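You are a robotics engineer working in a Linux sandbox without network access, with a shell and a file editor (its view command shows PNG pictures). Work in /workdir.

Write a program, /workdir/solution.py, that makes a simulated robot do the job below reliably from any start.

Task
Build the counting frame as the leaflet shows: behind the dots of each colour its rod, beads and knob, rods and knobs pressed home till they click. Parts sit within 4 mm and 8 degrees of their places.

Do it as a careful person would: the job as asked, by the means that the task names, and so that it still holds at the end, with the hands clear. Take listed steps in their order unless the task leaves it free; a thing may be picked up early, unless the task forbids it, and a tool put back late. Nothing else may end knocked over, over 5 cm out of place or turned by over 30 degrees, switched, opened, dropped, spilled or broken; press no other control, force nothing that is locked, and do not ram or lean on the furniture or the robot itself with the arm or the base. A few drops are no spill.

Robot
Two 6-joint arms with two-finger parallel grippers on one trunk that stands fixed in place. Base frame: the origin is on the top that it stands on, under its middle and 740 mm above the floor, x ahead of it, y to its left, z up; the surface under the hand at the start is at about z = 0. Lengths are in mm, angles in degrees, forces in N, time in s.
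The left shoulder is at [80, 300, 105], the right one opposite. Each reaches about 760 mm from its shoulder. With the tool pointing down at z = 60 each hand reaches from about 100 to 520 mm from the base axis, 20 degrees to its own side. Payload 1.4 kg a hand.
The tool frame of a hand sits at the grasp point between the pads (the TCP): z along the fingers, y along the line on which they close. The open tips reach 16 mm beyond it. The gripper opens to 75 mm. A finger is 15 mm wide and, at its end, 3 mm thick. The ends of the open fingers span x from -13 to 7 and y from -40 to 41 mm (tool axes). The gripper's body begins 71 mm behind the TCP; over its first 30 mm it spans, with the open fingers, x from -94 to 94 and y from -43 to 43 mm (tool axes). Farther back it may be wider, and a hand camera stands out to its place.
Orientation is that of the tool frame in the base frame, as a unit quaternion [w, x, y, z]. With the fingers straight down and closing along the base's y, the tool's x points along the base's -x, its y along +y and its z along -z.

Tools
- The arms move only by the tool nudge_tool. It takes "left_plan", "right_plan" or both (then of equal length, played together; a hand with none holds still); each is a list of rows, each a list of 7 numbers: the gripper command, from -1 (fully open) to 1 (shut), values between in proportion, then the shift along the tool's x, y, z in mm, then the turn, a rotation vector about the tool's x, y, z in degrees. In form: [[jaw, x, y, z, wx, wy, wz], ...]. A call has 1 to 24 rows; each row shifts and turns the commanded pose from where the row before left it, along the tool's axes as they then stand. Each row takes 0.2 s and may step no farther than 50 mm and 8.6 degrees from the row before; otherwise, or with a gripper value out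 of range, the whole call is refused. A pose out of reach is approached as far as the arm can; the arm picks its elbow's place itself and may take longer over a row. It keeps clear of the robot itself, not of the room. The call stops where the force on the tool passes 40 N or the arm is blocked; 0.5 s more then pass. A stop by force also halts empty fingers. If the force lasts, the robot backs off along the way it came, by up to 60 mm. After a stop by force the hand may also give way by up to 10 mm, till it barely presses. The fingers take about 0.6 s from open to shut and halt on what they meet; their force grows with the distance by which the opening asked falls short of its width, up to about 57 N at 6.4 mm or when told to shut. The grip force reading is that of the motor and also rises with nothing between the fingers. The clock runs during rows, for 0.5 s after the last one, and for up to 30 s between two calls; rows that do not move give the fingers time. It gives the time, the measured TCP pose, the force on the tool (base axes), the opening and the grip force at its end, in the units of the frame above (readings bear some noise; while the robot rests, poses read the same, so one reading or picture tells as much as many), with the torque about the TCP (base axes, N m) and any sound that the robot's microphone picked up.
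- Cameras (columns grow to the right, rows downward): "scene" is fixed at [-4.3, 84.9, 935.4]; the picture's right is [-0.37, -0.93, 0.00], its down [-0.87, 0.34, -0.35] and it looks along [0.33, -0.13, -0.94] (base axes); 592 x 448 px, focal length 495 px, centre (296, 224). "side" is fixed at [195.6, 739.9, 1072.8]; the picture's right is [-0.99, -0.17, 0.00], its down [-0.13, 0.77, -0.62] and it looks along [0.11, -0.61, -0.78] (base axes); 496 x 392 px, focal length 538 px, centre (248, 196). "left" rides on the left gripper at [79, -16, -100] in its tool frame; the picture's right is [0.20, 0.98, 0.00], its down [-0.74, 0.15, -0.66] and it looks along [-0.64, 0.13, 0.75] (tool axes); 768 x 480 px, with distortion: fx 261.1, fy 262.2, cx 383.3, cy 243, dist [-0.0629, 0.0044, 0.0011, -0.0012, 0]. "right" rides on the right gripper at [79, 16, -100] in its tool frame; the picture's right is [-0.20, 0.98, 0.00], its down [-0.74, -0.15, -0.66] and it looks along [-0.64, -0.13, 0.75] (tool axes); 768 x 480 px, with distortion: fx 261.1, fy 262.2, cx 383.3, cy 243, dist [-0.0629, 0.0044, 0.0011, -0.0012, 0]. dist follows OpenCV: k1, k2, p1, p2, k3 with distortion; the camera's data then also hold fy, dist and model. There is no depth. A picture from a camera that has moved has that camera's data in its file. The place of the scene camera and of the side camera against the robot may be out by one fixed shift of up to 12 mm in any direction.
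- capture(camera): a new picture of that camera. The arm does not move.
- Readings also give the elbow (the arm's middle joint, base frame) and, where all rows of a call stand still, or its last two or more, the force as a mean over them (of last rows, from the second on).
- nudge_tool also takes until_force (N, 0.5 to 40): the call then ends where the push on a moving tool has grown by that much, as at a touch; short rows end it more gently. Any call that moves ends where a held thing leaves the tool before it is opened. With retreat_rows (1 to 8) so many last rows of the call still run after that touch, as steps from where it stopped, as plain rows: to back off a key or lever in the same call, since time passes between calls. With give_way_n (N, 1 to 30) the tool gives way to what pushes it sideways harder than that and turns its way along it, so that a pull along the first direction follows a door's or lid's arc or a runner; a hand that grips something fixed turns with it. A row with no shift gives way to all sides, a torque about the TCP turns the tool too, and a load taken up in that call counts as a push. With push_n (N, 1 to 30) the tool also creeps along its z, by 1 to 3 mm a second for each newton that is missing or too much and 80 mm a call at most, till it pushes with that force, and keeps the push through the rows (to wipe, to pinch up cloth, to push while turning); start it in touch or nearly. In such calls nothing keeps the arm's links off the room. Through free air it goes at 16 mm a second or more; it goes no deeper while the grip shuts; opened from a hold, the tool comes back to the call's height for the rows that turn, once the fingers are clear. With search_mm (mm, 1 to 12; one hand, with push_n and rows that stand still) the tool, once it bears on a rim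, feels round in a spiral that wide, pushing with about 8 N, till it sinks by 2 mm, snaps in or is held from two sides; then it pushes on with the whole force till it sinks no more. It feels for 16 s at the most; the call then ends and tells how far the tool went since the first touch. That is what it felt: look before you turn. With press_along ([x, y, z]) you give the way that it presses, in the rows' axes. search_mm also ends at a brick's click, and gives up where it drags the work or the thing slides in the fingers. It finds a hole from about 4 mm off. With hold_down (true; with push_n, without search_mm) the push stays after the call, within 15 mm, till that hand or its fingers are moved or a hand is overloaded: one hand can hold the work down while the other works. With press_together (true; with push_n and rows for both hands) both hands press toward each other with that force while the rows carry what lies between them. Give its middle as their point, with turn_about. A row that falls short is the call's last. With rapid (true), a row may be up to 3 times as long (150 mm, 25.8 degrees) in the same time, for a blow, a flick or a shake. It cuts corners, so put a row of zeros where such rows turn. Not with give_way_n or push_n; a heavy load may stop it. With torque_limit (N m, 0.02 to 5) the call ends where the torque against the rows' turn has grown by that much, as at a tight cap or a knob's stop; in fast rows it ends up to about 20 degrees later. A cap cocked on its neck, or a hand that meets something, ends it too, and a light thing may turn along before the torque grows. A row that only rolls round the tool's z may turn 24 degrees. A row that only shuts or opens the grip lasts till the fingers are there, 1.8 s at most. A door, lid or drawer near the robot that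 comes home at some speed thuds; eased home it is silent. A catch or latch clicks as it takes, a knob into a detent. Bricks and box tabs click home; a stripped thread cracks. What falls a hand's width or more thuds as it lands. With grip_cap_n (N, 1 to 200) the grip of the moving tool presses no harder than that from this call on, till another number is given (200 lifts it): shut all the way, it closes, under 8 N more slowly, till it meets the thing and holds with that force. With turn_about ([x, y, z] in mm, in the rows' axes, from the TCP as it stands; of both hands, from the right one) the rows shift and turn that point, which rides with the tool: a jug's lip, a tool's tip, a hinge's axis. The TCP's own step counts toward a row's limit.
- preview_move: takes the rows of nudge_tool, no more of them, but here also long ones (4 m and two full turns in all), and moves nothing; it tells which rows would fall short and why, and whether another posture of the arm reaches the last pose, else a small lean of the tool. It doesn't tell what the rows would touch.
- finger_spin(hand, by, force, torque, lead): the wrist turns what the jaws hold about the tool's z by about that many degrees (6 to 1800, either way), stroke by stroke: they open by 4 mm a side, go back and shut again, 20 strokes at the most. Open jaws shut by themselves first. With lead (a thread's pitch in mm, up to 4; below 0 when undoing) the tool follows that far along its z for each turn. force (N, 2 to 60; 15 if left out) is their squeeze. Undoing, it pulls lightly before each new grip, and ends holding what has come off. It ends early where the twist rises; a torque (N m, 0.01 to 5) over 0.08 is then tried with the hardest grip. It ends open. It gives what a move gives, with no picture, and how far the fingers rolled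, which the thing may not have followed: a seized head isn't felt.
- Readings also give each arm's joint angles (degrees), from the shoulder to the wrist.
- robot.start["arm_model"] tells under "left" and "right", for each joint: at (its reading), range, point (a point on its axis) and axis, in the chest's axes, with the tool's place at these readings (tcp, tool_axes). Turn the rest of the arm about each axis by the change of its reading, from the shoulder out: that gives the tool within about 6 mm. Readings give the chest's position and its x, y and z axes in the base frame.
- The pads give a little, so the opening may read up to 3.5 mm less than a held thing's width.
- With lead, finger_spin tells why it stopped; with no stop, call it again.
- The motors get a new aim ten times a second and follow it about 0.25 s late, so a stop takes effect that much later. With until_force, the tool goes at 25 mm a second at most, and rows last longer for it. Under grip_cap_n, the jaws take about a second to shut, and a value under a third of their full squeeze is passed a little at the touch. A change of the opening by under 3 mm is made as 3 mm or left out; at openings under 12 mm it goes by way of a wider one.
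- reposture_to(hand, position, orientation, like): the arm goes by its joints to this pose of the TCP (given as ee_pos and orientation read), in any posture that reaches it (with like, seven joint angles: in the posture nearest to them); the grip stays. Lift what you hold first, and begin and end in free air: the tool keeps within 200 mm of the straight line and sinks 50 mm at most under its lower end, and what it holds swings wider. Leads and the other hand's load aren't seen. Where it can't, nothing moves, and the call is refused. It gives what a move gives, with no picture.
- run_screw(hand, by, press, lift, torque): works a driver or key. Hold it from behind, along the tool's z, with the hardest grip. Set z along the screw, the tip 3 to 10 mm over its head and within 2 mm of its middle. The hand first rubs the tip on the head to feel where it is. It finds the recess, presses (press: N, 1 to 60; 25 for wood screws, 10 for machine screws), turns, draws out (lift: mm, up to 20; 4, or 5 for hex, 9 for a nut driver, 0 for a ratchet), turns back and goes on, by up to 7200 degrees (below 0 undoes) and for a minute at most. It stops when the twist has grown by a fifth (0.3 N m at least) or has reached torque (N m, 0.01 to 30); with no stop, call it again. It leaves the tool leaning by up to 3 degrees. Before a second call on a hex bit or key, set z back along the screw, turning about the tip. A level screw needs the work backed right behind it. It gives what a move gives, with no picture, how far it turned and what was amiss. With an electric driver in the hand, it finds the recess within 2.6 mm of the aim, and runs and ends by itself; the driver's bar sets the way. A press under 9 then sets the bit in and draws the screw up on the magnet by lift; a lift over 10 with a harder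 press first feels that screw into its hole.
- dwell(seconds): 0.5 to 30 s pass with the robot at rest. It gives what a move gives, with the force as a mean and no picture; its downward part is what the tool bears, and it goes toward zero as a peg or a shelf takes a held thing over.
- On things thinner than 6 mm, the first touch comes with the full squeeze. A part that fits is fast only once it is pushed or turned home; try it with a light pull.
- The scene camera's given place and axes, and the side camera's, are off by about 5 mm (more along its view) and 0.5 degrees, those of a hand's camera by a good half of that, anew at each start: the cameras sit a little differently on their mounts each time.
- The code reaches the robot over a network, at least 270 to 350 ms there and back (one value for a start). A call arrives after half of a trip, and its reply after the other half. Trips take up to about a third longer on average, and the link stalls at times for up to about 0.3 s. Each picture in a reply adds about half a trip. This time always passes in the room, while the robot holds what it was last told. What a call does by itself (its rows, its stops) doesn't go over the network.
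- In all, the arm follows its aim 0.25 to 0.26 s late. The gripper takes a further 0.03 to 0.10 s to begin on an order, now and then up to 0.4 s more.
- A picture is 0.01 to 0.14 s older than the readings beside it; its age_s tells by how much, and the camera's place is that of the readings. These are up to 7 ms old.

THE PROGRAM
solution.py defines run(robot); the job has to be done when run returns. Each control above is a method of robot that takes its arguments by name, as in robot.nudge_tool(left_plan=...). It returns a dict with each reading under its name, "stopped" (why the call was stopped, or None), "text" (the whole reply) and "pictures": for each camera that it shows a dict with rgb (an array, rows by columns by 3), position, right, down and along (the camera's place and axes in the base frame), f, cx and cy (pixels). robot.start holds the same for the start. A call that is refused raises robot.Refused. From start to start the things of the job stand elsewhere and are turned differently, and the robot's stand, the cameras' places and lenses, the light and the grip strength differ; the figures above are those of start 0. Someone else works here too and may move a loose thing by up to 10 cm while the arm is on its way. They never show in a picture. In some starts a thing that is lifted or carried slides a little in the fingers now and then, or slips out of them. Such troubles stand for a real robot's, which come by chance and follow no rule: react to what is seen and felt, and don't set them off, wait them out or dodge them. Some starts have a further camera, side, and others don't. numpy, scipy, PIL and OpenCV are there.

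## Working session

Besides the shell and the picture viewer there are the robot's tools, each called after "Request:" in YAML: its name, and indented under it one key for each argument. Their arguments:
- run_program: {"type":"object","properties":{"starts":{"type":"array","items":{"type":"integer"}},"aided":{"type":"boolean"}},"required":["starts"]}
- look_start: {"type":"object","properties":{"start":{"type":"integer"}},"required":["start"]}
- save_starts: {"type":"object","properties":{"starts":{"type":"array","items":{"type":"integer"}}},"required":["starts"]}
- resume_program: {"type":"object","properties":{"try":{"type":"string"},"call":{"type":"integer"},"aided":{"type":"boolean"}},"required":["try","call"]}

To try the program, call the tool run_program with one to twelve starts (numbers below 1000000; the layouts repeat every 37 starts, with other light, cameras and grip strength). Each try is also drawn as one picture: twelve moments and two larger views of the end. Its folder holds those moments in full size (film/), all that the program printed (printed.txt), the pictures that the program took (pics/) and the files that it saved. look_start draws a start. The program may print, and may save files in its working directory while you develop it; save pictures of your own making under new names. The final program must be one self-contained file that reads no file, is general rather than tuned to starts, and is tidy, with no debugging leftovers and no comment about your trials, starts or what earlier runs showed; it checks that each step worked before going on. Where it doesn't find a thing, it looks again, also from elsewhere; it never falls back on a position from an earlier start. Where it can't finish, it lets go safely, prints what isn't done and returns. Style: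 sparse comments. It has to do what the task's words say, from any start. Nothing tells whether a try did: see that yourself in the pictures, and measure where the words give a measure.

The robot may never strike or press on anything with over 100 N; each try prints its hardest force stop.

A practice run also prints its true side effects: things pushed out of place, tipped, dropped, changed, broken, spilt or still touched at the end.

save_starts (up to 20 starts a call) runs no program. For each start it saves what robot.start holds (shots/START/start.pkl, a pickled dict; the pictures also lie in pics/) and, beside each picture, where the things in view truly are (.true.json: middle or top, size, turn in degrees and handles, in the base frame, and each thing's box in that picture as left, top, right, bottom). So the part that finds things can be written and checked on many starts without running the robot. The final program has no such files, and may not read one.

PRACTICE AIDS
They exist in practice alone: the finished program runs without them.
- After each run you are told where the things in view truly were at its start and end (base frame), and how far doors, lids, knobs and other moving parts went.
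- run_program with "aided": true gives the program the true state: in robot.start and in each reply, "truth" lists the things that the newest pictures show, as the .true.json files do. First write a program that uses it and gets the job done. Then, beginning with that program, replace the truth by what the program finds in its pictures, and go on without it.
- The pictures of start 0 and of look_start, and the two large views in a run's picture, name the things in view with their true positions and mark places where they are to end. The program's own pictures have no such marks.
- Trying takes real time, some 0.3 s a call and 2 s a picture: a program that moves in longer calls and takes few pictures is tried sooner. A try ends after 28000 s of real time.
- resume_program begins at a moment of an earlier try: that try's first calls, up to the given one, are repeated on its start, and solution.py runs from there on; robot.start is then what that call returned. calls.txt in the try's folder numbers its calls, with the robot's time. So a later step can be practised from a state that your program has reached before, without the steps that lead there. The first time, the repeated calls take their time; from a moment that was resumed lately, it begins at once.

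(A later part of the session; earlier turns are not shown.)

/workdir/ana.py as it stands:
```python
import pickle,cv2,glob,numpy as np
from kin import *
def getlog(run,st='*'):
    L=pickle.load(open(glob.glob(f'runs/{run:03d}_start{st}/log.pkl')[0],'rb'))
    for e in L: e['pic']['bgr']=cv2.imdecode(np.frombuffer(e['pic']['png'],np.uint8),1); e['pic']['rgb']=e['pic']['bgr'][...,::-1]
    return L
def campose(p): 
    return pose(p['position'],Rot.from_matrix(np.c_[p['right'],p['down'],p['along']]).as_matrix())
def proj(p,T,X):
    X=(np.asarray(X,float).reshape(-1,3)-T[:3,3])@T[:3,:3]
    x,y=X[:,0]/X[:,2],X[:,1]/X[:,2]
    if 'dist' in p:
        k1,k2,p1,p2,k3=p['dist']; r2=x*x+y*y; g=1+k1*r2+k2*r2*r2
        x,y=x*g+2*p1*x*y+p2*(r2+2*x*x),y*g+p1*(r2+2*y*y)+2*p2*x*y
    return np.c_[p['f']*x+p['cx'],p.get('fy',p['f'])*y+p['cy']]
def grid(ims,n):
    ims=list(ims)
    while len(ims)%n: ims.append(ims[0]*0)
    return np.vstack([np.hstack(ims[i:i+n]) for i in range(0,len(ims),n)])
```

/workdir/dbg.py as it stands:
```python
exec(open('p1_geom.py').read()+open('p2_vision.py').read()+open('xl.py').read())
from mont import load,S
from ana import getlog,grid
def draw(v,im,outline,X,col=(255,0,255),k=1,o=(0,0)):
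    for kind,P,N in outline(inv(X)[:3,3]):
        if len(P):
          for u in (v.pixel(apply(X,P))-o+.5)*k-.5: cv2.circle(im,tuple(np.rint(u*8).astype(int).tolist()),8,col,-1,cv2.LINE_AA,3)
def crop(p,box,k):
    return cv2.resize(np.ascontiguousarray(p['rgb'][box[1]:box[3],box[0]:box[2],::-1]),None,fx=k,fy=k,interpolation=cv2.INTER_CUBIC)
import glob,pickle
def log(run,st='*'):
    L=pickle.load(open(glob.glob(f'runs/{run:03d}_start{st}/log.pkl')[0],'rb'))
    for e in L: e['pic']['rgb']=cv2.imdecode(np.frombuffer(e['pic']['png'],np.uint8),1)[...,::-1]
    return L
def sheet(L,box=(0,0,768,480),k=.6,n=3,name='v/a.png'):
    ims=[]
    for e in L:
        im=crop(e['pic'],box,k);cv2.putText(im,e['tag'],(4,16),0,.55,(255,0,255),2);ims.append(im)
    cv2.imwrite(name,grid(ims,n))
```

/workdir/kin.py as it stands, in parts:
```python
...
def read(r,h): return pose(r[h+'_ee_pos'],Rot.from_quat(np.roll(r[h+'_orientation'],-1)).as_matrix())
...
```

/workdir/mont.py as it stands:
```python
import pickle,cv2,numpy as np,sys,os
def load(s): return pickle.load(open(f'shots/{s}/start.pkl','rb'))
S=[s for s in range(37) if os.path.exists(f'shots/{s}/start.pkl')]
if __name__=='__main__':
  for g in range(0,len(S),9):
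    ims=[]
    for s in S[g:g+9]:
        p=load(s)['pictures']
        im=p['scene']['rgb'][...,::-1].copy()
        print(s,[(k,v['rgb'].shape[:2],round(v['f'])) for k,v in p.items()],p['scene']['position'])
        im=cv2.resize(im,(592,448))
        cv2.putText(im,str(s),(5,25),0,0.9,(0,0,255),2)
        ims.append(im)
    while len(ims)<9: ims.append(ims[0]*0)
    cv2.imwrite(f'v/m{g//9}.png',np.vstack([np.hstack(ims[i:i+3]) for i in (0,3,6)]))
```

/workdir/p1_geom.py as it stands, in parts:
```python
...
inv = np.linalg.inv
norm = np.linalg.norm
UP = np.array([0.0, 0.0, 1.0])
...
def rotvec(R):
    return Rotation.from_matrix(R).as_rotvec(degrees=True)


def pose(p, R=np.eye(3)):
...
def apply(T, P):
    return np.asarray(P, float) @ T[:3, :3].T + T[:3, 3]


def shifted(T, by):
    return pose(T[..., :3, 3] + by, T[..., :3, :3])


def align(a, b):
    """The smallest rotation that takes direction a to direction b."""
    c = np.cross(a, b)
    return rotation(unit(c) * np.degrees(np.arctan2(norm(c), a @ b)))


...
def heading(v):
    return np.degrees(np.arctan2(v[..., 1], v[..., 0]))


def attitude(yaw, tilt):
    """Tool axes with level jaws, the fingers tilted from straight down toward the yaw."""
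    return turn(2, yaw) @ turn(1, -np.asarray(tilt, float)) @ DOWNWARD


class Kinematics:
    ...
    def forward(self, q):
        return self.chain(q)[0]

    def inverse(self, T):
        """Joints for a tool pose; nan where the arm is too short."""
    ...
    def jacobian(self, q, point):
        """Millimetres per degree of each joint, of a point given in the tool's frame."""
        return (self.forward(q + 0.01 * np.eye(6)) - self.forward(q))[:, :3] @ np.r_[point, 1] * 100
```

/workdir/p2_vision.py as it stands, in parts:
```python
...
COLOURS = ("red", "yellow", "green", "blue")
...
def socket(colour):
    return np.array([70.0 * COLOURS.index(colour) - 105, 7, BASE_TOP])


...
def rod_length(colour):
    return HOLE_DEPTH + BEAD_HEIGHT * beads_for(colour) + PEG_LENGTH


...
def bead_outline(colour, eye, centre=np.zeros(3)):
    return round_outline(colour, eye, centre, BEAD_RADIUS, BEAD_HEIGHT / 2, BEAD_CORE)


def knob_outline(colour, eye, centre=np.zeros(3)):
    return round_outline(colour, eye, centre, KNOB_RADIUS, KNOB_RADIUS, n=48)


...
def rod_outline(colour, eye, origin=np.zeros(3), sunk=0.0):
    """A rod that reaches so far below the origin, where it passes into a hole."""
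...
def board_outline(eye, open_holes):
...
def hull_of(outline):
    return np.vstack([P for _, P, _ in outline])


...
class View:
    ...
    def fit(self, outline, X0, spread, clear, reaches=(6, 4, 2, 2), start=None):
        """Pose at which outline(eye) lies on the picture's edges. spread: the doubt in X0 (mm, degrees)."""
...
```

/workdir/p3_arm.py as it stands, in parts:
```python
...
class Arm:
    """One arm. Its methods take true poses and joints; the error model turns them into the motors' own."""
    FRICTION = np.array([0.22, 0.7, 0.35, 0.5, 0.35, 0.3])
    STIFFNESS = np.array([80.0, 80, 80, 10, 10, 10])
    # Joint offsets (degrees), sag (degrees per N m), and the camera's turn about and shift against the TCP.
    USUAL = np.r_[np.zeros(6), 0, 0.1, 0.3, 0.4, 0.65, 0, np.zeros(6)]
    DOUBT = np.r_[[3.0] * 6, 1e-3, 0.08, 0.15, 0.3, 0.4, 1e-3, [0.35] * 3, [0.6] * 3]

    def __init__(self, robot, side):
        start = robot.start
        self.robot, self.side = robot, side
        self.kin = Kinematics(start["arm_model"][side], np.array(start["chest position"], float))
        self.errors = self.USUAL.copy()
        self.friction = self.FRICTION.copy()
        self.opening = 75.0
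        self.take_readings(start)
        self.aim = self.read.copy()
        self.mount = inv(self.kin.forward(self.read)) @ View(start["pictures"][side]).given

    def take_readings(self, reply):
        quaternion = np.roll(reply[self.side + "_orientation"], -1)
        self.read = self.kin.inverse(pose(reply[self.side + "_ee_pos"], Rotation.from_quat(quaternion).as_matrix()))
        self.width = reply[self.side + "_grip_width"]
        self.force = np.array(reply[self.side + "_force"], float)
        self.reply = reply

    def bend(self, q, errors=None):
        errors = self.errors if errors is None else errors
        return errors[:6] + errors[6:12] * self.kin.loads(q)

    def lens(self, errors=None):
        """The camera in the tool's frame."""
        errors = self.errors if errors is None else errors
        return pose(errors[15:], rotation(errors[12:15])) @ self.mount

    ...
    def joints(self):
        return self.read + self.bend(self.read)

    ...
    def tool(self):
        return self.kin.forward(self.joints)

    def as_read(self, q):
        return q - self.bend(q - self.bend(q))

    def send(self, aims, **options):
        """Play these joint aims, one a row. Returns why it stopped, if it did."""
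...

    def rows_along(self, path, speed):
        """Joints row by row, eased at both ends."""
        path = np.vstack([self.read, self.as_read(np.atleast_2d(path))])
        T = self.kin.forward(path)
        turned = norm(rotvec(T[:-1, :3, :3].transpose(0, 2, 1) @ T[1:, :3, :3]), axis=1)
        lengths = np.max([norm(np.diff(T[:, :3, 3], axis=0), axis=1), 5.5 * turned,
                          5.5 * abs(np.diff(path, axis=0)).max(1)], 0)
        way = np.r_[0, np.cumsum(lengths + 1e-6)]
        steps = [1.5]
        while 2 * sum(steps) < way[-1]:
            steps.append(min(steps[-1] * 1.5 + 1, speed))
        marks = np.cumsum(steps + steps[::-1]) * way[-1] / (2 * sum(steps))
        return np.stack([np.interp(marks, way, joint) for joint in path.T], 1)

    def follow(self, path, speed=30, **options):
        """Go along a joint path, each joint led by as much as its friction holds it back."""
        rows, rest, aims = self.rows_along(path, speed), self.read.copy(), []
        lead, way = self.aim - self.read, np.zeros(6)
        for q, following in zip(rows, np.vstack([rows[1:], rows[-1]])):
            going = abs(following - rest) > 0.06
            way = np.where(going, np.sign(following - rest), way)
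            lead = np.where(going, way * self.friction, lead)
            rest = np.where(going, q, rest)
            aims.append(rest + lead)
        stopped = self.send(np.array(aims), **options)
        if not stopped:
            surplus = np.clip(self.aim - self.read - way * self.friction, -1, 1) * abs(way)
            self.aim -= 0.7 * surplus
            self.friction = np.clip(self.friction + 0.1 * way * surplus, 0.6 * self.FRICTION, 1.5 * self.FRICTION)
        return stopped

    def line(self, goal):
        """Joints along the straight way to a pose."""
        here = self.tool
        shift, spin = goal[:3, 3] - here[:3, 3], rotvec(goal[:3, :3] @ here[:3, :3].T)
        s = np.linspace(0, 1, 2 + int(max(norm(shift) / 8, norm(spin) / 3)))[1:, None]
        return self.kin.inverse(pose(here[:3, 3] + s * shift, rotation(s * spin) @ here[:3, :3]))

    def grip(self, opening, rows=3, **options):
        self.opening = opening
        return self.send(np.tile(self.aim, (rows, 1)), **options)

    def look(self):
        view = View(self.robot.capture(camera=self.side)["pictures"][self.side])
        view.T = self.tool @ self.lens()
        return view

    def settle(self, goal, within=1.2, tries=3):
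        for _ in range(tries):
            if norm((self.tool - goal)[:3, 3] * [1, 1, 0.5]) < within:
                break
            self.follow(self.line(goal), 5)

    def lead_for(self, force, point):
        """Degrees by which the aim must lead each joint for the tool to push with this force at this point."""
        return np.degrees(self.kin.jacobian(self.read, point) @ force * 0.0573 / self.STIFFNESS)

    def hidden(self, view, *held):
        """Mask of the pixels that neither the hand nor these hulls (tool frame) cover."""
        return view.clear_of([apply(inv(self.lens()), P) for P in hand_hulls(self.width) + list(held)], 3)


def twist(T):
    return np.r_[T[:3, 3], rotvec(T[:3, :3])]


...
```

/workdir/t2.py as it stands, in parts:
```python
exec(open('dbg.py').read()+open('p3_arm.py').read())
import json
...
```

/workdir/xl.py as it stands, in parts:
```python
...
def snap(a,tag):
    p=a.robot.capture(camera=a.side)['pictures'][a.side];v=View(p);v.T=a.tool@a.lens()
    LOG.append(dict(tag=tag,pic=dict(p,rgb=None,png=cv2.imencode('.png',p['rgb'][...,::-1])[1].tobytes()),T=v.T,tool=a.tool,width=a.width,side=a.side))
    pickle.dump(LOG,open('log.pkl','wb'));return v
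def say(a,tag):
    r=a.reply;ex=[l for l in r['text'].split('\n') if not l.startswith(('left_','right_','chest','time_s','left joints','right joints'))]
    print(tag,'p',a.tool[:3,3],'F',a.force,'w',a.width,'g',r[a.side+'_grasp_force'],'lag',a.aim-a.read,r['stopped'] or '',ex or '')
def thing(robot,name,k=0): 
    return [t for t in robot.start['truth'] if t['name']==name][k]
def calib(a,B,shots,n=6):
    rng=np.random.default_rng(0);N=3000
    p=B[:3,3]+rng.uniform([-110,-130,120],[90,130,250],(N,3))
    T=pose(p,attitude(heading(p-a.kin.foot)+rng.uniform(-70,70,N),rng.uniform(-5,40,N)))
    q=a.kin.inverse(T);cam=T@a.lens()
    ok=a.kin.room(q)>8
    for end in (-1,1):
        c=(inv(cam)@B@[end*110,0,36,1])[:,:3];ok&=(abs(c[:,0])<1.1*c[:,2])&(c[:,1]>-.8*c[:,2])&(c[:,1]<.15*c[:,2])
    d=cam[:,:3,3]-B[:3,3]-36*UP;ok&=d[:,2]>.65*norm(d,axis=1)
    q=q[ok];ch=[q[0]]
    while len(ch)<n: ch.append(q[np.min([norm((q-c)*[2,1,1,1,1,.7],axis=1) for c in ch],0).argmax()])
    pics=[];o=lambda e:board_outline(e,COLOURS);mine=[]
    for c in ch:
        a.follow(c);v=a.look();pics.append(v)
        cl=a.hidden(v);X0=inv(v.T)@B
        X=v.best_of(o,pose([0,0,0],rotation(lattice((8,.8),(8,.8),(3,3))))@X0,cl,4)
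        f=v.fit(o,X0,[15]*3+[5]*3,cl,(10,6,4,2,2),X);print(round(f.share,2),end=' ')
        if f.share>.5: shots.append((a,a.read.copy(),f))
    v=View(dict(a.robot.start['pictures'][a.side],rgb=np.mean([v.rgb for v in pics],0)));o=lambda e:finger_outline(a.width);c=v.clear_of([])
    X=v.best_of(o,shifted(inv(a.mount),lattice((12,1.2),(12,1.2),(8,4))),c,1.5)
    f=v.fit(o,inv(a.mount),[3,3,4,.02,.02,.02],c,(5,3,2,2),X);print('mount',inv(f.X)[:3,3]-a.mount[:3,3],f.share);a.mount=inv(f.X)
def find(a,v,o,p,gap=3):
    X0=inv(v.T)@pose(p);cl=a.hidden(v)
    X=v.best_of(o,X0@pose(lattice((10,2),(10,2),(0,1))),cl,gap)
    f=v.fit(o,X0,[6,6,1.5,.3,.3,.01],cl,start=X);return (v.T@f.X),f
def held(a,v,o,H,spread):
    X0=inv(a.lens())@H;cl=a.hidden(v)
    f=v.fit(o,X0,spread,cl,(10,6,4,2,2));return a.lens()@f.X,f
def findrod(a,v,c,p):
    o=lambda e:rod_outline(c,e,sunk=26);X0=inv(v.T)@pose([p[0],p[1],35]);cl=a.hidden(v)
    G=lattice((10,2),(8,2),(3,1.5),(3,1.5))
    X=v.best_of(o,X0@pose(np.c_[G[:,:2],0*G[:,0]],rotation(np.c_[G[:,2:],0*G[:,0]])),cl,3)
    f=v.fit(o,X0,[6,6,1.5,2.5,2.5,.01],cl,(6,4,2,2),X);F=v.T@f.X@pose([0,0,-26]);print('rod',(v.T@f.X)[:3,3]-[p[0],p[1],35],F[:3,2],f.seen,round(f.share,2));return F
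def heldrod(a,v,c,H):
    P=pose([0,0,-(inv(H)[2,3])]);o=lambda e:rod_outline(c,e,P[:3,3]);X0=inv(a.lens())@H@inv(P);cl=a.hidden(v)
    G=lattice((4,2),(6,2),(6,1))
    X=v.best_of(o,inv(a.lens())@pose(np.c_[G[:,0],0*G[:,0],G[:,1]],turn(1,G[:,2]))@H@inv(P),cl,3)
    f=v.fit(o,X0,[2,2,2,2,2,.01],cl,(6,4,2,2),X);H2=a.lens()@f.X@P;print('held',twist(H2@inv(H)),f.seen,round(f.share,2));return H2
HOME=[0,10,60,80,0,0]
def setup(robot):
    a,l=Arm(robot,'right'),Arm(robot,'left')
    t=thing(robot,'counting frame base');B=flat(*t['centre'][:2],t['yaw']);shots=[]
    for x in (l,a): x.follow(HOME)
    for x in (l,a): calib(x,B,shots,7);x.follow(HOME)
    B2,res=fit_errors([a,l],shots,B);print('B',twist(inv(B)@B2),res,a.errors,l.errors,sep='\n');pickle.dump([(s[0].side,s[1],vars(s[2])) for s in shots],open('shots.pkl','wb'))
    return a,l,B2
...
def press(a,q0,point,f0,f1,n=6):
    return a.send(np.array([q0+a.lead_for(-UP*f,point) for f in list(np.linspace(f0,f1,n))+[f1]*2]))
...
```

View /workdir/v/a.png

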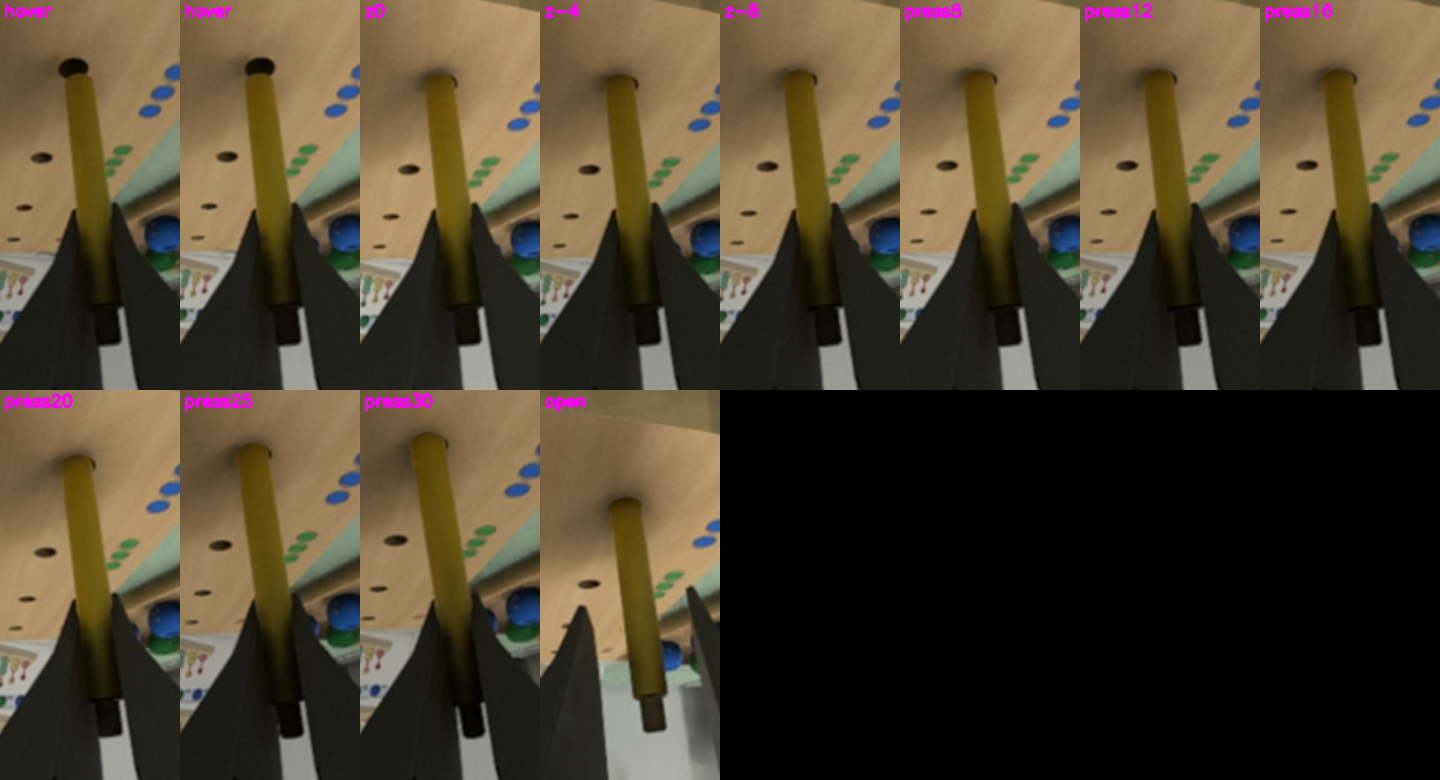

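```bash
cd /workdir; python - <<'E'
s=open('p3_arm.py').read()
s=s.replace("    # Joint offsets (deg","    BACKLASH = np.array([0.12, 0, 0, 0, 0, 0])\n    # Joint offsets (deg")
s=s.replace('''        self.take_readings(start)
''','''        self.read, self.play = 0.0, np.zeros(6)
        self.take_readings(start)
''')
s=s.replace('''        self.read = self.kin.inverse(pose(reply[self.side + "_ee_pos"], Rotation.from_quat(quaternion).as_matrix()))
''','''        read = self.kin.inverse(pose(reply[self.side + "_ee_pos"], Rotation.from_quat(quaternion).as_matrix()))
        self.read, self.play = read, np.clip(self.play + self.read - read, -self.BACKLASH, self.BACKLASH)
''')
s=s.replace("return self.read + self.bend(self.read)","return self.read + self.play + self.bend(self.read)")
a=s.index('    def rows_along');b=s.index('    def line')
s=s[:a]+'''    def rows_along(self, path, speed):
        """Joints row by row, eased at both ends."""
        path = np.vstack([self.joints, path])
        T = self.kin.forward(path)
        turned = norm(rotvec(T[:-1, :3, :3].transpose(0, 2, 1) @ T[1:, :3, :3]), axis=1)
        lengths = np.max([norm(np.diff(T[:, :3, 3], axis=0), axis=1), 5.5 * turned,
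                          5.5 * abs(np.diff(path, axis=0)).max(1)], 0)
        way = np.r_[0, np.cumsum(lengths + 1e-6)]
        steps = [min(1.5, speed)]
        while 2 * sum(steps) < way[-1]:
            steps.append(min(steps[-1] * 1.5 + 1, speed))
        marks = np.cumsum(steps + steps[::-1]) * way[-1] / (2 * sum(steps))
        return np.stack([np.interp(marks, way, joint) for joint in path.T], 1)

    def led(self, rows):
        """Aims for these rows, each joint led by as much as friction and backlash hold it back, and its last way."""
        rows, rest, aims = self.as_read(rows), self.read + self.play, []
        lead, way = self.aim - rest, np.zeros(6)
        for q, following in zip(rows, np.vstack([rows[1:], rows[-1]])):
            going = abs(following - rest) > 0.06
            way = np.where(going, np.sign(following - rest), way)
            lead = np.where(going, way * (self.friction + self.BACKLASH), lead)
            rest = np.where(going, q, rest)
            aims.append(rest + lead)
        return np.array(aims), way

    def follow(self, path, speed=30, **options):
        """Go along a joint path in free air."""
        aims, way = self.led(self.rows_along(path, speed))
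        stopped = self.send(aims, **options)
        if not stopped:
            surplus = np.clip(self.aim - self.read - way * self.friction, -1, 1) * abs(way)
            self.aim -= 0.7 * surplus
            self.friction = np.clip(self.friction + 0.1 * way * surplus, 0.6 * self.FRICTION, 1.5 * self.FRICTION)
        return stopped

'''+s[b:]
s=s.replace("return np.degrees(self.kin.jacobian(self.read, point) @ force * 0.0573 / self.STIFFNESS)","return self.kin.jacobian(self.read, point) @ force * 0.0573 * (57.3 / self.STIFFNESS + self.errors[6:12])")
open('p3_arm.py','w').write(s)
s=open('xl.py').read()
s=s.replace("shots.append((a,a.read.copy(),f))","shots.append((a,a.read+a.play,f))")
s=s.replace(";print('held',twist(H2@inv(H)),f.seen,round(f.share,2))","")
open('xl.py','w').write(s)
E
cat > e.py <<'E'
def run(robot):
    a,l,B=setup(robot);K=a.kin;rng=np.random.default_rng(0);B0=B
    col='blue';t=25;o=lambda e:rod_outline(col,e)
    y,r=(np.array(thing(robot,c+' rod')['centre'])+(B[:3,3]-np.r_[thing(robot,'counting frame base')['centre'][:2],0]) for c in('yellow','red'))
    p=(y+r)/2;R=attitude(heading(y-r)-90,t);up=129;p[2]=9
    a.opening=36;a.follow(K.inverse(pose(p+[0,0,up+20]-R[:,2]*60,R)))
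    F=findrod(a,snap(a,'rod far'),col,p)
    G=pose(apply(F,[0,0,up]),R);a.follow(a.line(G),8);a.settle(G)
    F=findrod(a,snap(a,'rod near'),col,p)
    a.grip(0,5);H=inv(a.tool)@F
    a.follow(a.line(shifted(a.tool,F[:3,2]*30)),4);a.follow(a.line(shifted(a.tool,[-40,30,35])),6)
    H=heldrod(a,snap(a,'lifted'),col,H)
    hole=apply(B,socket(col));yaw=heading(hole-K.foot);R0=attitude(yaw,t)
    def goal(z,d=np.zeros(3)):
        R=align(R0@H[:3,2],UP)@R0
        return pose(hole+d+[0,0,z]-R@H[:3,3],R)
    def see(free=True):
        nonlocal H,hole
        v=a.look()
        if free: H=heldrod(a,v,col,H)
        g=v.fit(lambda e:board_outline(e,COLOURS),inv(v.T)@B,[2]*3+[.4]*3,a.hidden(v,apply(H,hull_of(o(UP)))))
        hole=apply(v.T@g.X,socket(col));return (a.tool@H)[:3,3]-hole
    a.follow(K.inverse(goal(40)))
    for k in range(18):
        a.follow(a.line(goal(7,rng.normal(0,1,3)*[1,1,0])),4);see();a.follow(a.line(goal(3)),2);d0=see();mode=k%3
        if mode==0: Ts=[goal(z) for z in np.linspace(2,-3,8)]
        if mode==1: Ts=[goal(z,1.0*np.array([np.cos(i*.9),np.sin(i*.9),0])) for i,z in enumerate(np.linspace(1.5,-3,24))]
        if mode==2: Ts=[goal(z,(.6+i*.12)*np.array([np.cos(i*.9),np.sin(i*.9),0])) for i,z in enumerate(np.linspace(1.5,-3,24))]
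        a.send(a.led(K.inverse(np.array(Ts)))[0]);d1=see(False)
        a.send(a.led(K.inverse(np.array([goal(z) for z in np.linspace(-3,-8,6)])))[0]);d2=see(False)
        print(mode,'IN ' if d2[2]<-4.5 else '-- ',d0,d1,d2,a.force[2])
        if k>12 and d2[2]<-4.5: break
    for z in (-12,-16,-19):
        a.send(a.led(K.inverse(np.array([goal(z+d) for d in (3,2,1,0)])))[0]);say(a,'z');print(see(False))
    q0=a.aim.copy();f0=0
    for f in (4,8,12,16,20,25,30):
        press(a,q0,[0,0,0],f0,f);f0=f;say(a,'press%d'%f);r=a.reply;print(see(False));snap(a,'p%d'%f)
        if 'click' in r['text']: break
    press(a,q0,[0,0,0],f0,0)
    a.grip(36,4);say(a,'open');snap(a,'open')
E
cat p1_geom.py p2_vision.py p3_arm.py xl.py e.py > solution.py
```

```text
(no output)
```

Request:
run_program:
  starts: [0]
  aided: true

```text
start 0: the program ran to its end; ended at 357 s after 188 calls; force stops 0; side effects: none; picture: runs/015_start0/film.png
truly, at the start (base frame, mm): counting frame base middle [341.0, -7.0, 18.0], turned -156.0 degrees; red dough bead middle [396.0, 277.0, 22.0], turned 92.0 degrees; yellow dough bead middle [270.0, -212.0, 22.0], turned 137.0 degrees; yellow dough bead middle [249.0, 270.0, 22.0], turned -80.0 degrees; green dough bead middle [323.0, 271.0, 22.0], turned -174.0 degrees; green dough bead middle [471.0, 277.0, 22.0], turned -33.0 degrees; green dough bead middle [274.0, -290.0, 22.0], turned 106.0 degrees; blue dough bead middle [248.0, 187.0, 22.0], turned -127.0 degrees; blue dough bead middle [326.0, 188.0, 22.0], turned 14.0 degrees; blue dough bead middle [470.0, 196.0, 22.0], turned 155.0 degrees; blue dough bead middle [397.0, 194.0, 22.0], turned -64.0 degrees; red rod middle [483.0, -276.0, 43.0],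 turned -90.0 degrees; red knob middle [346.0, -292.0, 20.0], turned -90.0 degrees; yellow rod middle [483.0, -180.0, 60.0], turned -90.0 degrees; yellow knob middle [413.0, -212.0, 20.0], turned -90.0 degrees; green rod middle [483.0, -324.0, 77.0], turned -90.0 degrees
truly, at the end (base frame, mm): counting frame base middle [340.0, -7.0, 18.0], turned -156.0 degrees; red dough bead middle [396.0, 277.0, 22.0], turned 92.0 degrees; yellow dough bead middle [270.0, -212.0, 22.0], turned 137.0 degrees; yellow dough bead middle [249.0, 270.0, 22.0], turned -80.0 degrees; green dough bead middle [323.0, 271.0, 22.0], turned -174.0 degrees; green dough bead middle [471.0, 277.0, 22.0], turned -33.0 degrees; green dough bead middle [274.0, -290.0, 22.0], turned 106.0 degrees; blue dough bead middle [248.0, 187.0, 22.0], turned -127.0 degrees; blue dough bead middle [326.0, 188.0, 22.0], turned 14.0 degrees; blue dough bead middle [470.0, 196.0, 22.0], turned 155.0 degrees; blue dough bead middle [397.0, 194.0, 22.0], turned -64.0 degrees; red rod middle [483.0, -276.0, 43.0], turned -90.0 degrees; red knob middle [346.0, -292.0, 20.0], turned -90.0 degrees; yellow rod middle [483.0, -180.0, 60.0], turned -90.0 degrees; yellow knob middle [413.0, -212.0, 20.0], turned -90.0 degrees; green rod middle [483.0, -324.0, 77.0], turned -90.0 degrees
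 0.05  0.44 -0.14 -0.1 ]
rod [ 3.91 -0.53 -1.97] [ 0.02 -0.    1.  ] 136.0 0.76
rod [ 3.25 -0.57 -1.14] [ 0.06 -0.01  1.  ] 136.0 0.9
0 --  [ 0.4   0.5  -0.12] [ 0.28 -0.96 -0.56] [ 1.01  1.35 -1.82] 4.6
1 --  [4.41 2.49 5.53] [ 0.17  0.48 -2.33] [ 1.18  1.86 -2.33] 4.8
2 --  [0.66 0.83 4.79] [ 0.35  1.37 -2.3 ] [ 0.74  1.84 -2.32] 4.4
0 --  [3.25 3.21 3.85] [-0.93  0.71 -2.28] [ 2.14  3.31 -2.08] 4.4
1 IN  [-1.06 -0.63  7.01] [ 2.46  1.58 -4.4 ] [ 1.62  1.47 -7.17] 2.2
2 IN  [0.79 0.02 5.22] [ 1.17  1.19 -4.47] [ 0.77  0.77 -7.78] 1.2
0 --  [1.22 1.36 3.77] [-0.33 -0.2  -1.96] [ 1.17  1.72 -1.94] 4.8
1 IN  [0.73 1.02 4.3 ] [ 2.    2.22 -1.72] [ 2.68  2.63 -6.33] 2.2
2 --  [3.1  3.4  2.91] [-0.16  3.75 -1.33] [ 0.97  4.09 -1.07] 5.5
0 IN  [-2.19 -0.93  4.64] [ 0.39  0.56 -0.79] [ 0.97  0.88 -7.69] 2.3
1 --  [2.11 5.44 4.37] [ 2.51  0.11 -0.76] [ 4.36  2.44 -0.53] 5.6
2 --  [3.34 2.83 3.9 ] [2.01 4.55 0.17] [5.02 8.57 0.45] 5.3
0 IN  [-1.48 -1.28  5.54] [ 0.89  0.45 -0.43] [ 0.76  1.21 -8.38] 2.4
1 IN  [-0.72 -2.22  3.47] [ 2.    2.48 -1.64] [ 1.91  1.79 -5.55] 1.0
z p [251.81 -55.72 151.82] F [1.9 1.4 2.1] w 10.7 g 56.6 lag [ 0.19 -0.39  1.03 -0.71  0.21  0.15]  
[ 1.6   2.06 -8.37]
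z p [252.5  -54.99 148.34] F [ 1.4 -0.6  3.8] w 10.7 g 57.2 lag [ 0.13  0.57  1.06 -0.46 -0.07 -0.17]  
[  2.51   3.14 -11.67]
z p [254.03 -53.76 146.18] F [-0.8  1.6  4.2] w 10.7 g 56.9 lag [-0.33  0.48  1.15 -0.08  0.56  0.44]  
[  4.08   5.24 -13.57]
press4 p [254.36 -53.99 144.58] F [-0.3  0.6  6.5] w 10.7 g 56.3 lag [0.01 1.22 2.36 2.89 0.26 0.06]  
[  4.38   5.75 -14.28]
press8 p [255.   -53.97 142.67] F [ 1.2  1.2 11.7] w 10.7 g 57.5 lag [-0.02  2.02  3.37  6.15  0.53 -0.  ]  
[  4.91   6.46 -15.52]
press12 p [257.66 -52.08 140.63] F [ 1.6  2.3 13.6] w 10.7 g 56.7 lag [ 0.17  2.56  4.34 10.2   0.67 -0.19]  ['heard: snap']
[  9.8   11.97 -15.86]
press16 p [257.46 -53.05 136.78] F [ 2.9  2.6 16.5] w 10.7 g 57.1 lag [ 0.04  3.34  5.18 13.52  0.94 -0.3 ]  
[  5.04   9.68 -22.38]
press20 p [257.61 -54.66 134.33] F [ 1.3  3.1 19.7] w 10.7 g 57.0 lag [ 0.3   4.14  6.22 16.21  1.21 -0.48]  
[  5.26   9.6  -25.29]
press25 p [257.33 -55.34 133.61] F [ 3.6  3.2 27.1] w 10.7 g 56.9 lag [ 0.31  5.23  7.87 19.4   1.49 -0.58]  
[  4.71   9.54 -25.81]
press30 p [257.67 -56.11 132.68] F [ 3.1  3.9 31.7] w 10.7 g 57.2 lag [ 0.37  6.19  9.59 22.65  1.88 -0.58]  
[  4.97   9.85 -26.61]
open p [253.86 -55.58 138.64] F [-1.8 -1.7 -2.8] w 35.5 g 0.1 lag [ 0.35  0.29 -0.14  0.76 -0.31  0.28]
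```

```bash
cd /workdir; head -27 runs/015_start0/printed.txt | cut -c1-200
```

```text
0.88 0.99 1.0 0.98 0.91 0.99 0.96 mount [ 1.61 -0.92 -2.1 ] 1.0
0.95 0.96 0.96 1.0 0.86 0.94 0.91 mount [ 0.48 -0.94 -0.9 ] 1.0
B
[-10.87  -2.43   0.     0.     0.     0.57]
[ 5.67  3.81  3.01  2.31  5.21  4.26  1.59  2.23  3.71  3.75  2.41  4.9  11.03  3.64]
[ 0.37 -0.15 -2.03 -2.29  0.77 -1.12  0.    0.03  0.28  0.45  0.89 -0.   -0.12  0.24  0.03  0.18 -0.04 -0.22]
[ 1.58 -0.48 -0.71 -0.32 -1.11 -0.86  0.    0.07  0.2   0.48  0.82 -0.   -0.18  0.19  0.05  0.44 -0.14 -0.1 ]
rod [ 3.91 -0.53 -1.97] [ 0.02 -0.    1.  ] 136.0 0.76
rod [ 3.25 -0.57 -1.14] [ 0.06 -0.01  1.  ] 136.0 0.9
0 --  [ 0.4   0.5  -0.12] [ 0.28 -0.96 -0.56] [ 1.01  1.35 -1.82] 4.6
1 --  [4.41 2.49 5.53] [ 0.17  0.48 -2.33] [ 1.18  1.86 -2.33] 4.8
2 --  [0.66 0.83 4.79] [ 0.35  1.37 -2.3 ] [ 0.74  1.84 -2.32] 4.4
0 --  [3.25 3.21 3.85] [-0.93  0.71 -2.28] [ 2.14  3.31 -2.08] 4.4
1 IN  [-1.06 -0.63  7.01] [ 2.46  1.58 -4.4 ] [ 1.62  1.47 -7.17] 2.2
2 IN  [0.79 0.02 5.22] [ 1.17  1.19 -4.47] [ 0.77  0.77 -7.78] 1.2
0 --  [1.22 1.36 3.77] [-0.33 -0.2  -1.96] [ 1.17  1.72 -1.94] 4.8
1 IN  [0.73 1.02 4.3 ] [ 2.    2.22 -1.72] [ 2.68  2.63 -6.33] 2.2
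2 --  [3.1  3.4  2.91] [-0.16  3.75 -1.33] [ 0.97  4.09 -1.07] 5.5
0 IN  [-2.19 -0.93  4.64] [ 0.39  0.56 -0.79] [ 0.97  0.88 -7.69] 2.3
1 --  [2.11 5.44 4.37] [ 2.51  0.11 -0.76] [ 4.36  2.44 -0.53] 5.6
2 --  [3.34 2.83 3.9 ] [2.01 4.55 0.17] [5.02 8.57 0.45] 5.3
0 IN  [-1.48 -1.28  5.54] [ 0.89  0.45 -0.43] [ 0.76  1.21 -8.38] 2.4
1 IN  [-0.72 -2.22  3.47] [ 2.    2.48 -1.64] [ 1.91  1.79 -5.55] 1.0
z p [251.81 -55.72 151.82] F [1.9 1.4 2.1] w 10.7 g 56.6 lag [ 0.19 -0.39  1.03 -0.71  0.21  0.15]  
[ 1.6   2.06 -8.37]
z p [252.5  -54.99 148.34] F [ 1.4 -0.6  3.8] w 10.7 g 57.2 lag [ 0.13  0.57  1.06 -0.46 -0.07 -0.17]  
[  2.51   3.14 -11.67]
```

```bash
cd /workdir; python -c "
exec(open('dbg.py').read())
L=log(15);sheet(L[2:],(320,30,440,340),1.4,9)"; ls runs/015_start0/pics | tail -5
```

```text
221_right.png
222_right.json
222_right.png
225_right.json
225_right.png
```

View /workdir/v/a.png

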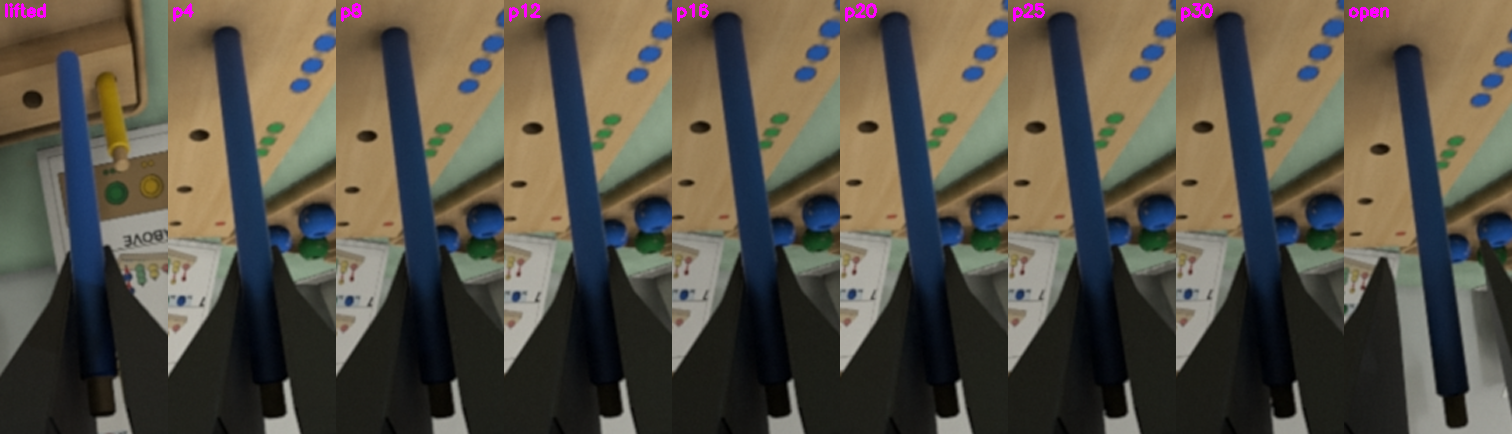

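```bash
cd /workdir; python - <<'E'
s=open('p3_arm.py').read()
s=s.replace("        return self.read + self.play + self.bend(self.read)\n",
'''        lag = self.aim - self.read
        strain = np.radians(lag - np.clip(lag, -1.3 * self.friction, 1.3 * self.friction)) * self.STIFFNESS
        return self.read + self.play + self.bend(self.read) - self.errors[6:12] * strain
''')
a=s.index('    def settle');b=s.index('    def lead_for')
s=s[:a]+'''    def settle(self, goal, within=1.2, point=(0, 0, 0), tries=4):
        """Close in on a pose till this point of the tool is near enough to its place."""
        for _ in range(tries):
            miss = apply(goal, point) - apply(self.tool, point)
            if norm(miss * [1, 1, 0.5]) < within:
                break
            self.follow(self.line(goal if norm(miss) > 4 else shifted(self.tool, miss)), 5)

'''+s[b:]
open('p3_arm.py','w').write(s)
E
cat >> xl.py <<'E'
def orbit(a,G,z0,z1,r,n=24):
    Ts=[shifted(G,[r*np.cos(i*.9),r*np.sin(i*.9),z]) for i,z in enumerate(np.linspace(z0,z1,n))]
    return a.send(a.led(a.kin.inverse(np.array(Ts)))[0])
def lower(a,G,z0,z1,n=6): return orbit(a,G,z0,z1,0,n)
def click(a,point=(0,0,0),tag=''):
    q0=a.aim.copy();f0=0
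    for f in (4,8,12,16,20,25,30):
        press(a,q0,point,f0,f);f0=f;say(a,'press%d'%f)
        if tag: snap(a,tag+'%d'%f)
        if 'heard' in a.reply['text']: break
    press(a,q0,point,f0,0);say(a,'eased')
def pickround(a,o,p,yaw,t,opening,cap):
    R=attitude(yaw,t);K=a.kin;a.opening=opening
    a.follow(K.inverse(pose(p+[0,0,100],R)));a.follow(a.line(pose(p+[0,0,20]-R[:,2]*25,R)),10)
    F,f=find(a,snap(a,'far'),o,p);print('found',F[:3,3]-p,f.seen,f.share);p=F[:3,3]
    G=pose(p+[0,0,3]-R[:,2]*4,R);a.follow(a.line(G),5);a.settle(G)
    F,f=find(a,snap(a,'near'),o,p);print('found',F[:3,3]-p,f.seen,f.share)
    a.grip(0,8,grip_cap_n=cap);say(a,'shut');H=inv(a.tool)@F
    a.follow(a.line(shifted(a.tool,[0,0,80])),10);say(a,'lifted')
    H2,f=held(a,snap(a,'held'),o,H,[3,3,3,.01,.01,.01]);print('held',H[:3,3],H2[:3,3],f.seen,f.share);return H2
E
cat > e.py <<'E'
def run(robot):
    a,l,B=setup(robot);K=a.kin;rng=np.random.default_rng(0);off=B[:3,3]-np.r_[thing(robot,'counting frame base')['centre'][:2],0]
    col='blue';t=12;o=lambda e:rod_outline(col,e)
    y,r=(np.array(thing(robot,c+' rod')['centre'])+off for c in('yellow','red'))
    p=(y+r)/2;R=attitude(heading(y-r)-90,t);up=120;p[2]=9
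    a.opening=36;a.follow(K.inverse(pose(p+[-70,0,up+15],R)))
    F=findrod(a,snap(a,'rod far'),col,p)
    G=pose(apply(F,[0,0,up]),R);a.follow(a.line(G),8);a.settle(G)
    F=findrod(a,snap(a,'rod near'),col,p)
    a.grip(0,5);H=H0=inv(a.tool)@F
    a.follow(a.line(shifted(a.tool,F[:3,2]*35)),4);a.follow(a.line(shifted(a.tool,[-60,10,10])),6)
    H=heldrod(a,snap(a,'lifted'),col,H)
    hole=apply(B,socket(col));yaw=heading(hole-K.foot);R0=attitude(yaw,t);R0=align(R0@H[:3,2],UP)@R0
    def goal(z,d=np.zeros(3)): return pose(hole+d+[0,0,z]-R0@H[:3,3],R0)
    def see(free=True):
        nonlocal H,hole
        v=a.look()
        if free: H=heldrod(a,v,col,H0)
        g=v.fit(lambda e:board_outline(e,COLOURS),inv(v.T)@B,[2]*3+[.4]*3,a.hidden(v,apply(H,hull_of(o(UP)))))
        hole=apply(v.T@g.X,socket(col));return (a.tool@H)[:3,3]-hole
    a.follow(K.inverse(goal(30)))
    for k in range(14):
        a.follow(a.line(goal(6,rng.normal(0,1,3)*[1,1,0])),4);see();a.settle(goal(3),.7,H[:3,3]);d0=see()
        orbit(a,goal(0),1.5,-3,1);d1=see(False);lower(a,goal(0),-3,-8);d2=see(False)
        print('IN ' if d2[2]<-4.5 else '-- ',d0,d1,d2,a.force[2])
        if k>7 and d2[2]<-4.5: break
    lower(a,goal(0),-8,-17);say(a,'in');click(a);print(see(False))
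    a.grip(36,4);snap(a,'open');a.follow(a.line(shifted(a.tool,R0@[50,0,0])),8);snap(a,'back');a.follow(HOME)
    top=hole+[0,0,rod_length(col)-21]
    def rodtop(v,hull):
        o=lambda e:rod_outline(col,e,socket(col),21)+board_outline(e,COLOURS[:3])
        g=v.fit(o,inv(v.T)@B,[1.5]*3+[.3]*3,a.hidden(v,hull));return apply(v.T@g.X,socket(col)+[0,0,rod_length(col)-21]),g
    o=lambda e:bead_outline('yellow',e);t=28
    H=H0=pickround(a,o,np.array(thing(robot,'yellow dough bead')['centre'])+off,15,t,68,4)
    R0=attitude(yaw,t);R0=align(R0@H[:3,2],UP)@R0
    def goal(z): return pose(top+[0,0,z]-R0@H[:3,3],R0)
    a.follow(a.line(shifted(a.tool,[0,0,110])));a.follow(K.inverse(goal(32)))
    for z in (23,20):
        v=snap(a,'hover');H,f=held(a,v,o,H0,[3,3,3,.01,.01,.01]);top,g=rodtop(v,apply(H,hull_of(o(inv(H)@a.lens()[:,3][:4][:3].tolist().__class__([0,0,0,1]) if 0 else apply(inv(H),a.lens()[:3,3])))))
        print('bead',(a.tool@H)[:3,3]-top,g.seen,g.share,f.share);a.settle(goal(z),.8,H[:3,3])
    for z in (10,0,-15,-35,-58):
        a.follow(a.line(goal(z)),3);say(a,'bead%d'%z);H1,f=held(a,snap(a,'bead%d'%z),o,H0,[3,3,3,.01,.01,.01]);print(H1[:3,3]-H[:3,3])
    a.grip(68,6);say(a,'dropped');snap(a,'dropped');a.follow(a.line(shifted(a.tool,R0@[50,0,-20])),8);snap(a,'back');a.follow(HOME)
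    o=lambda e:knob_outline('red',e);t=25
    H=H0=pickround(a,o,np.array(thing(robot,'red knob')['centre'])+off,5,t,55,200)
    R0=attitude(yaw,t);R0=align(R0@H[:3,2],UP)@R0
    a.follow(a.line(shifted(a.tool,[0,0,110])));a.follow(K.inverse(goal(30)))
    def see(tag):
        nonlocal H,top
        v=snap(a,tag);H,f=held(a,v,o,H0,[3,3,3,.01,.01,.01]);top,g=rodtop(v,apply(H,hull_of(o(apply(inv(H),a.lens()[:3,3])))));return (a.tool@H)[:3,3]-top
    for k in range(14):
        a.follow(a.line(shifted(goal(22),rng.normal(0,1,3)*[1,1,0])),4);see('k');a.settle(goal(17),.6,H[:3,3]);d0=see('k0')
        orbit(a,goal(14),1.5,-3,1);d1=see('k1');lower(a,goal(14),-3,-7);d2=see('k2')
        print('IN ' if d2[2]<10 else '-- ',d0,d1,d2,a.force[2])
        if k>7 and d2[2]<10: break
    click(a,H[:3,3],'kp');print(see('home'))
    a.grip(55,4);a.follow(a.line(shifted(a.tool,R0@[30,0,-30])),8);snap(a,'back');a.follow(HOME)
E
cat p1_geom.py p2_vision.py p3_arm.py xl.py e.py > solution.py
```

```text
(no output)
```

Request:
run_program:
  starts: [0]
  aided: true

```text
start 0: the program crashed; ended at 118 s after 42 calls; force stops 0; side effects: count rod blue is still touched; picture: runs/016_start0/film.png
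truly, at the start (base frame, mm): counting frame base middle [341.0, -7.0, 18.0], turned -156.0 degrees; red dough bead middle [396.0, 277.0, 22.0], turned 92.0 degrees; yellow dough bead middle [270.0, -212.0, 22.0], turned 137.0 degrees; yellow dough bead middle [249.0, 270.0, 22.0], turned -80.0 degrees; green dough bead middle [323.0, 271.0, 22.0], turned -174.0 degrees; green dough bead middle [471.0, 277.0, 22.0], turned -33.0 degrees; green dough bead middle [274.0, -290.0, 22.0], turned 106.0 degrees; blue dough bead middle [248.0, 187.0, 22.0], turned -127.0 degrees; blue dough bead middle [326.0, 188.0, 22.0], turned 14.0 degrees; blue dough bead middle [470.0, 196.0, 22.0], turned 155.0 degrees; blue dough bead middle [397.0, 194.0, 22.0], turned -64.0 degrees; red rod middle [483.0, -276.0, 43.0], turned -90.0 degrees; red knob middle [346.0, -292.0, 20.0], turned -90.0 degrees; yellow rod middle [483.0, -180.0, 60.0], turned -90.0 degrees; yellow knob middle [413.0, -212.0, 20.0], turned -90.0 degrees; green rod middle [483.0, -324.0, 77.0], turned -90.0 degrees
truly, at the end (base frame, mm): counting frame base middle [341.0, -7.0, 18.0], turned -156.0 degrees; red dough bead middle [396.0, 277.0, 22.0], turned 92.0 degrees; yellow dough bead middle [270.0, -212.0, 22.0], turned 137.0 degrees; yellow dough bead middle [249.0, 270.0, 22.0], turned -80.0 degrees; green dough bead middle [323.0, 271.0, 22.0], turned -174.0 degrees; green dough bead middle [471.0, 277.0, 22.0], turned -33.0 degrees; green dough bead middle [274.0, -290.0, 22.0], turned 106.0 degrees; blue dough bead middle [248.0, 187.0, 22.0], turned -127.0 degrees; blue dough bead middle [326.0, 188.0, 22.0], turned 14.0 degrees; blue dough bead middle [470.0, 196.0, 22.0], turned 155.0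 degrees; blue dough bead middle [397.0, 194.0, 22.0], turned -64.0 degrees; red rod middle [483.0, -276.0, 43.0], turned -90.0 degrees; red knob middle [346.0, -292.0, 20.0], turned -90.0 degrees; yellow rod middle [483.0, -180.0, 60.0], turned -90.0 degrees; yellow knob middle [413.0, -212.0, 20.0], turned -90.0 degrees; green rod middle [483.0, -324.0, 77.0], turned -90.0 degrees
0.88 0.99 1.0 0.98 0.91 0.99 0.95 mount [ 1.6  -0.91 -2.12] 1.0
0.95 0.96 0.97 1.0 0.85 0.95 0.91 mount [ 0.49 -0.94 -0.87] 0.9905660377358491
B
[-10.73  -2.49   0.     0.     0.     0.59]
[ 5.62  3.04  2.88  2.67  5.38  4.79  1.9   1.93  4.8   3.63  3.01  4.74 10.06  3.01]
[ 0.38 -0.1  -2.19 -2.13  0.8  -1.14 -0.    0.04  0.27  0.4   0.92  0.   -0.06  0.26  0.05  0.19 -0.12 -0.24]
[ 1.56 -0.61 -0.51 -0.33 -1.09 -0.86 -0.    0.09  0.16  0.48  0.79 -0.   -0.19  0.19  0.05  0.43 -0.15 -0.07]
rod [ 6.58 -0.1  -2.72] [ 0.06 -0.    1.  ] 122.0 1.0
rod [12.76 -1.56 -1.43] [-0.05  0.01  1.  ] 136.0 0.94
  r = _umath_linalg.det(a, signature=signature)
Traceback (most recent call last):
  File "solution.py", line 690, in run
    a.follow(a.line(shifted(a.tool,F[:3,2]*35)),4);a.follow(a.line(shifted(a.tool,[-60,10,10])),6)
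    ~~~~~~~~^^^^^^^^^^^^^^^^^^^^^^^^^^^^^^^^^^^^^^
  File "solution.py", line 521, in follow
    aims, way = self.led(self.rows_along(path, speed))
                         ~~~~~~~~~~~~~~~^^^^^^^^^^^^^
  File "solution.py", line 497, in rows_along
    turned = norm(rotvec(T[:-1, :3, :3].transpose(0, 2, 1) @ T[1:, :3, :3]), axis=1)
                  ~~~~~~^^^^^^^^^^^^^^^^^^^^^^^^^^^^^^^^^^^^^^^^^^^^^^^^^^^
  File "solution.py", line 40, in rotvec
    return Rotation.from_matrix(R).as_rotvec(degrees=True)
           ~~~~~~~~~~~~~~~~~~~~^^^
  File "scipy/spatial/transform/_rotation.pyx", line 1159, in scipy.spatial.transform._rotation.Rotation.from_matrix
numpy.linalg.LinAlgError: SVD did not converge
```

```bash
cd /workdir; sed -n 9,52p runs/016_start0/printed.txt | cut -c1-150
```

```text
rod [12.76 -1.56 -1.43] [-0.05  0.01  1.  ] 136.0 0.94
numpy/linalg/_linalg.py:2431: RuntimeWarning: invalid v
  r = _umath_linalg.det(a, signature=signature)
Traceback (most recent call last):
  File "solution.py", line 690, in run
    a.follow(a.line(shifted(a.tool,F[:3,2]*35)),4);a.follow(a.line(shifted(a.tool,[-60,10,10])),6)
    ~~~~~~~~^^^^^^^^^^^^^^^^^^^^^^^^^^^^^^^^^^^^^^
  File "solution.py", line 521, in follow
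    aims, way = self.led(self.rows_along(path, speed))
                         ~~~~~~~~~~~~~~~^^^^^^^^^^^^^
  File "solution.py", line 497, in rows_along
    turned = norm(rotvec(T[:-1, :3, :3].transpose(0, 2, 1) @ T[1:, :3, :3]), axis=1)
                  ~~~~~~^^^^^^^^^^^^^^^^^^^^^^^^^^^^^^^^^^^^^^^^^^^^^^^^^^^
  File "solution.py", line 40, in rotvec
    return Rotation.from_matrix(R).as_rotvec(degrees=True)
           ~~~~~~~~~~~~~~~~~~~~^^^
  File "scipy/spatial/transform/_rotation.pyx", line 1159, in scipy.spatial.transform._rotation.Rotation.from_matrix
numpy.linalg.LinAlgError: SVD did not converge
```

```bash
cd /workdir; sed -i "s/col='blue';t=12/col='blue';t=20/" e.py; cat p1_geom.py p2_vision.py p3_arm.py xl.py e.py > solution.py
```

```text
(no output)
```

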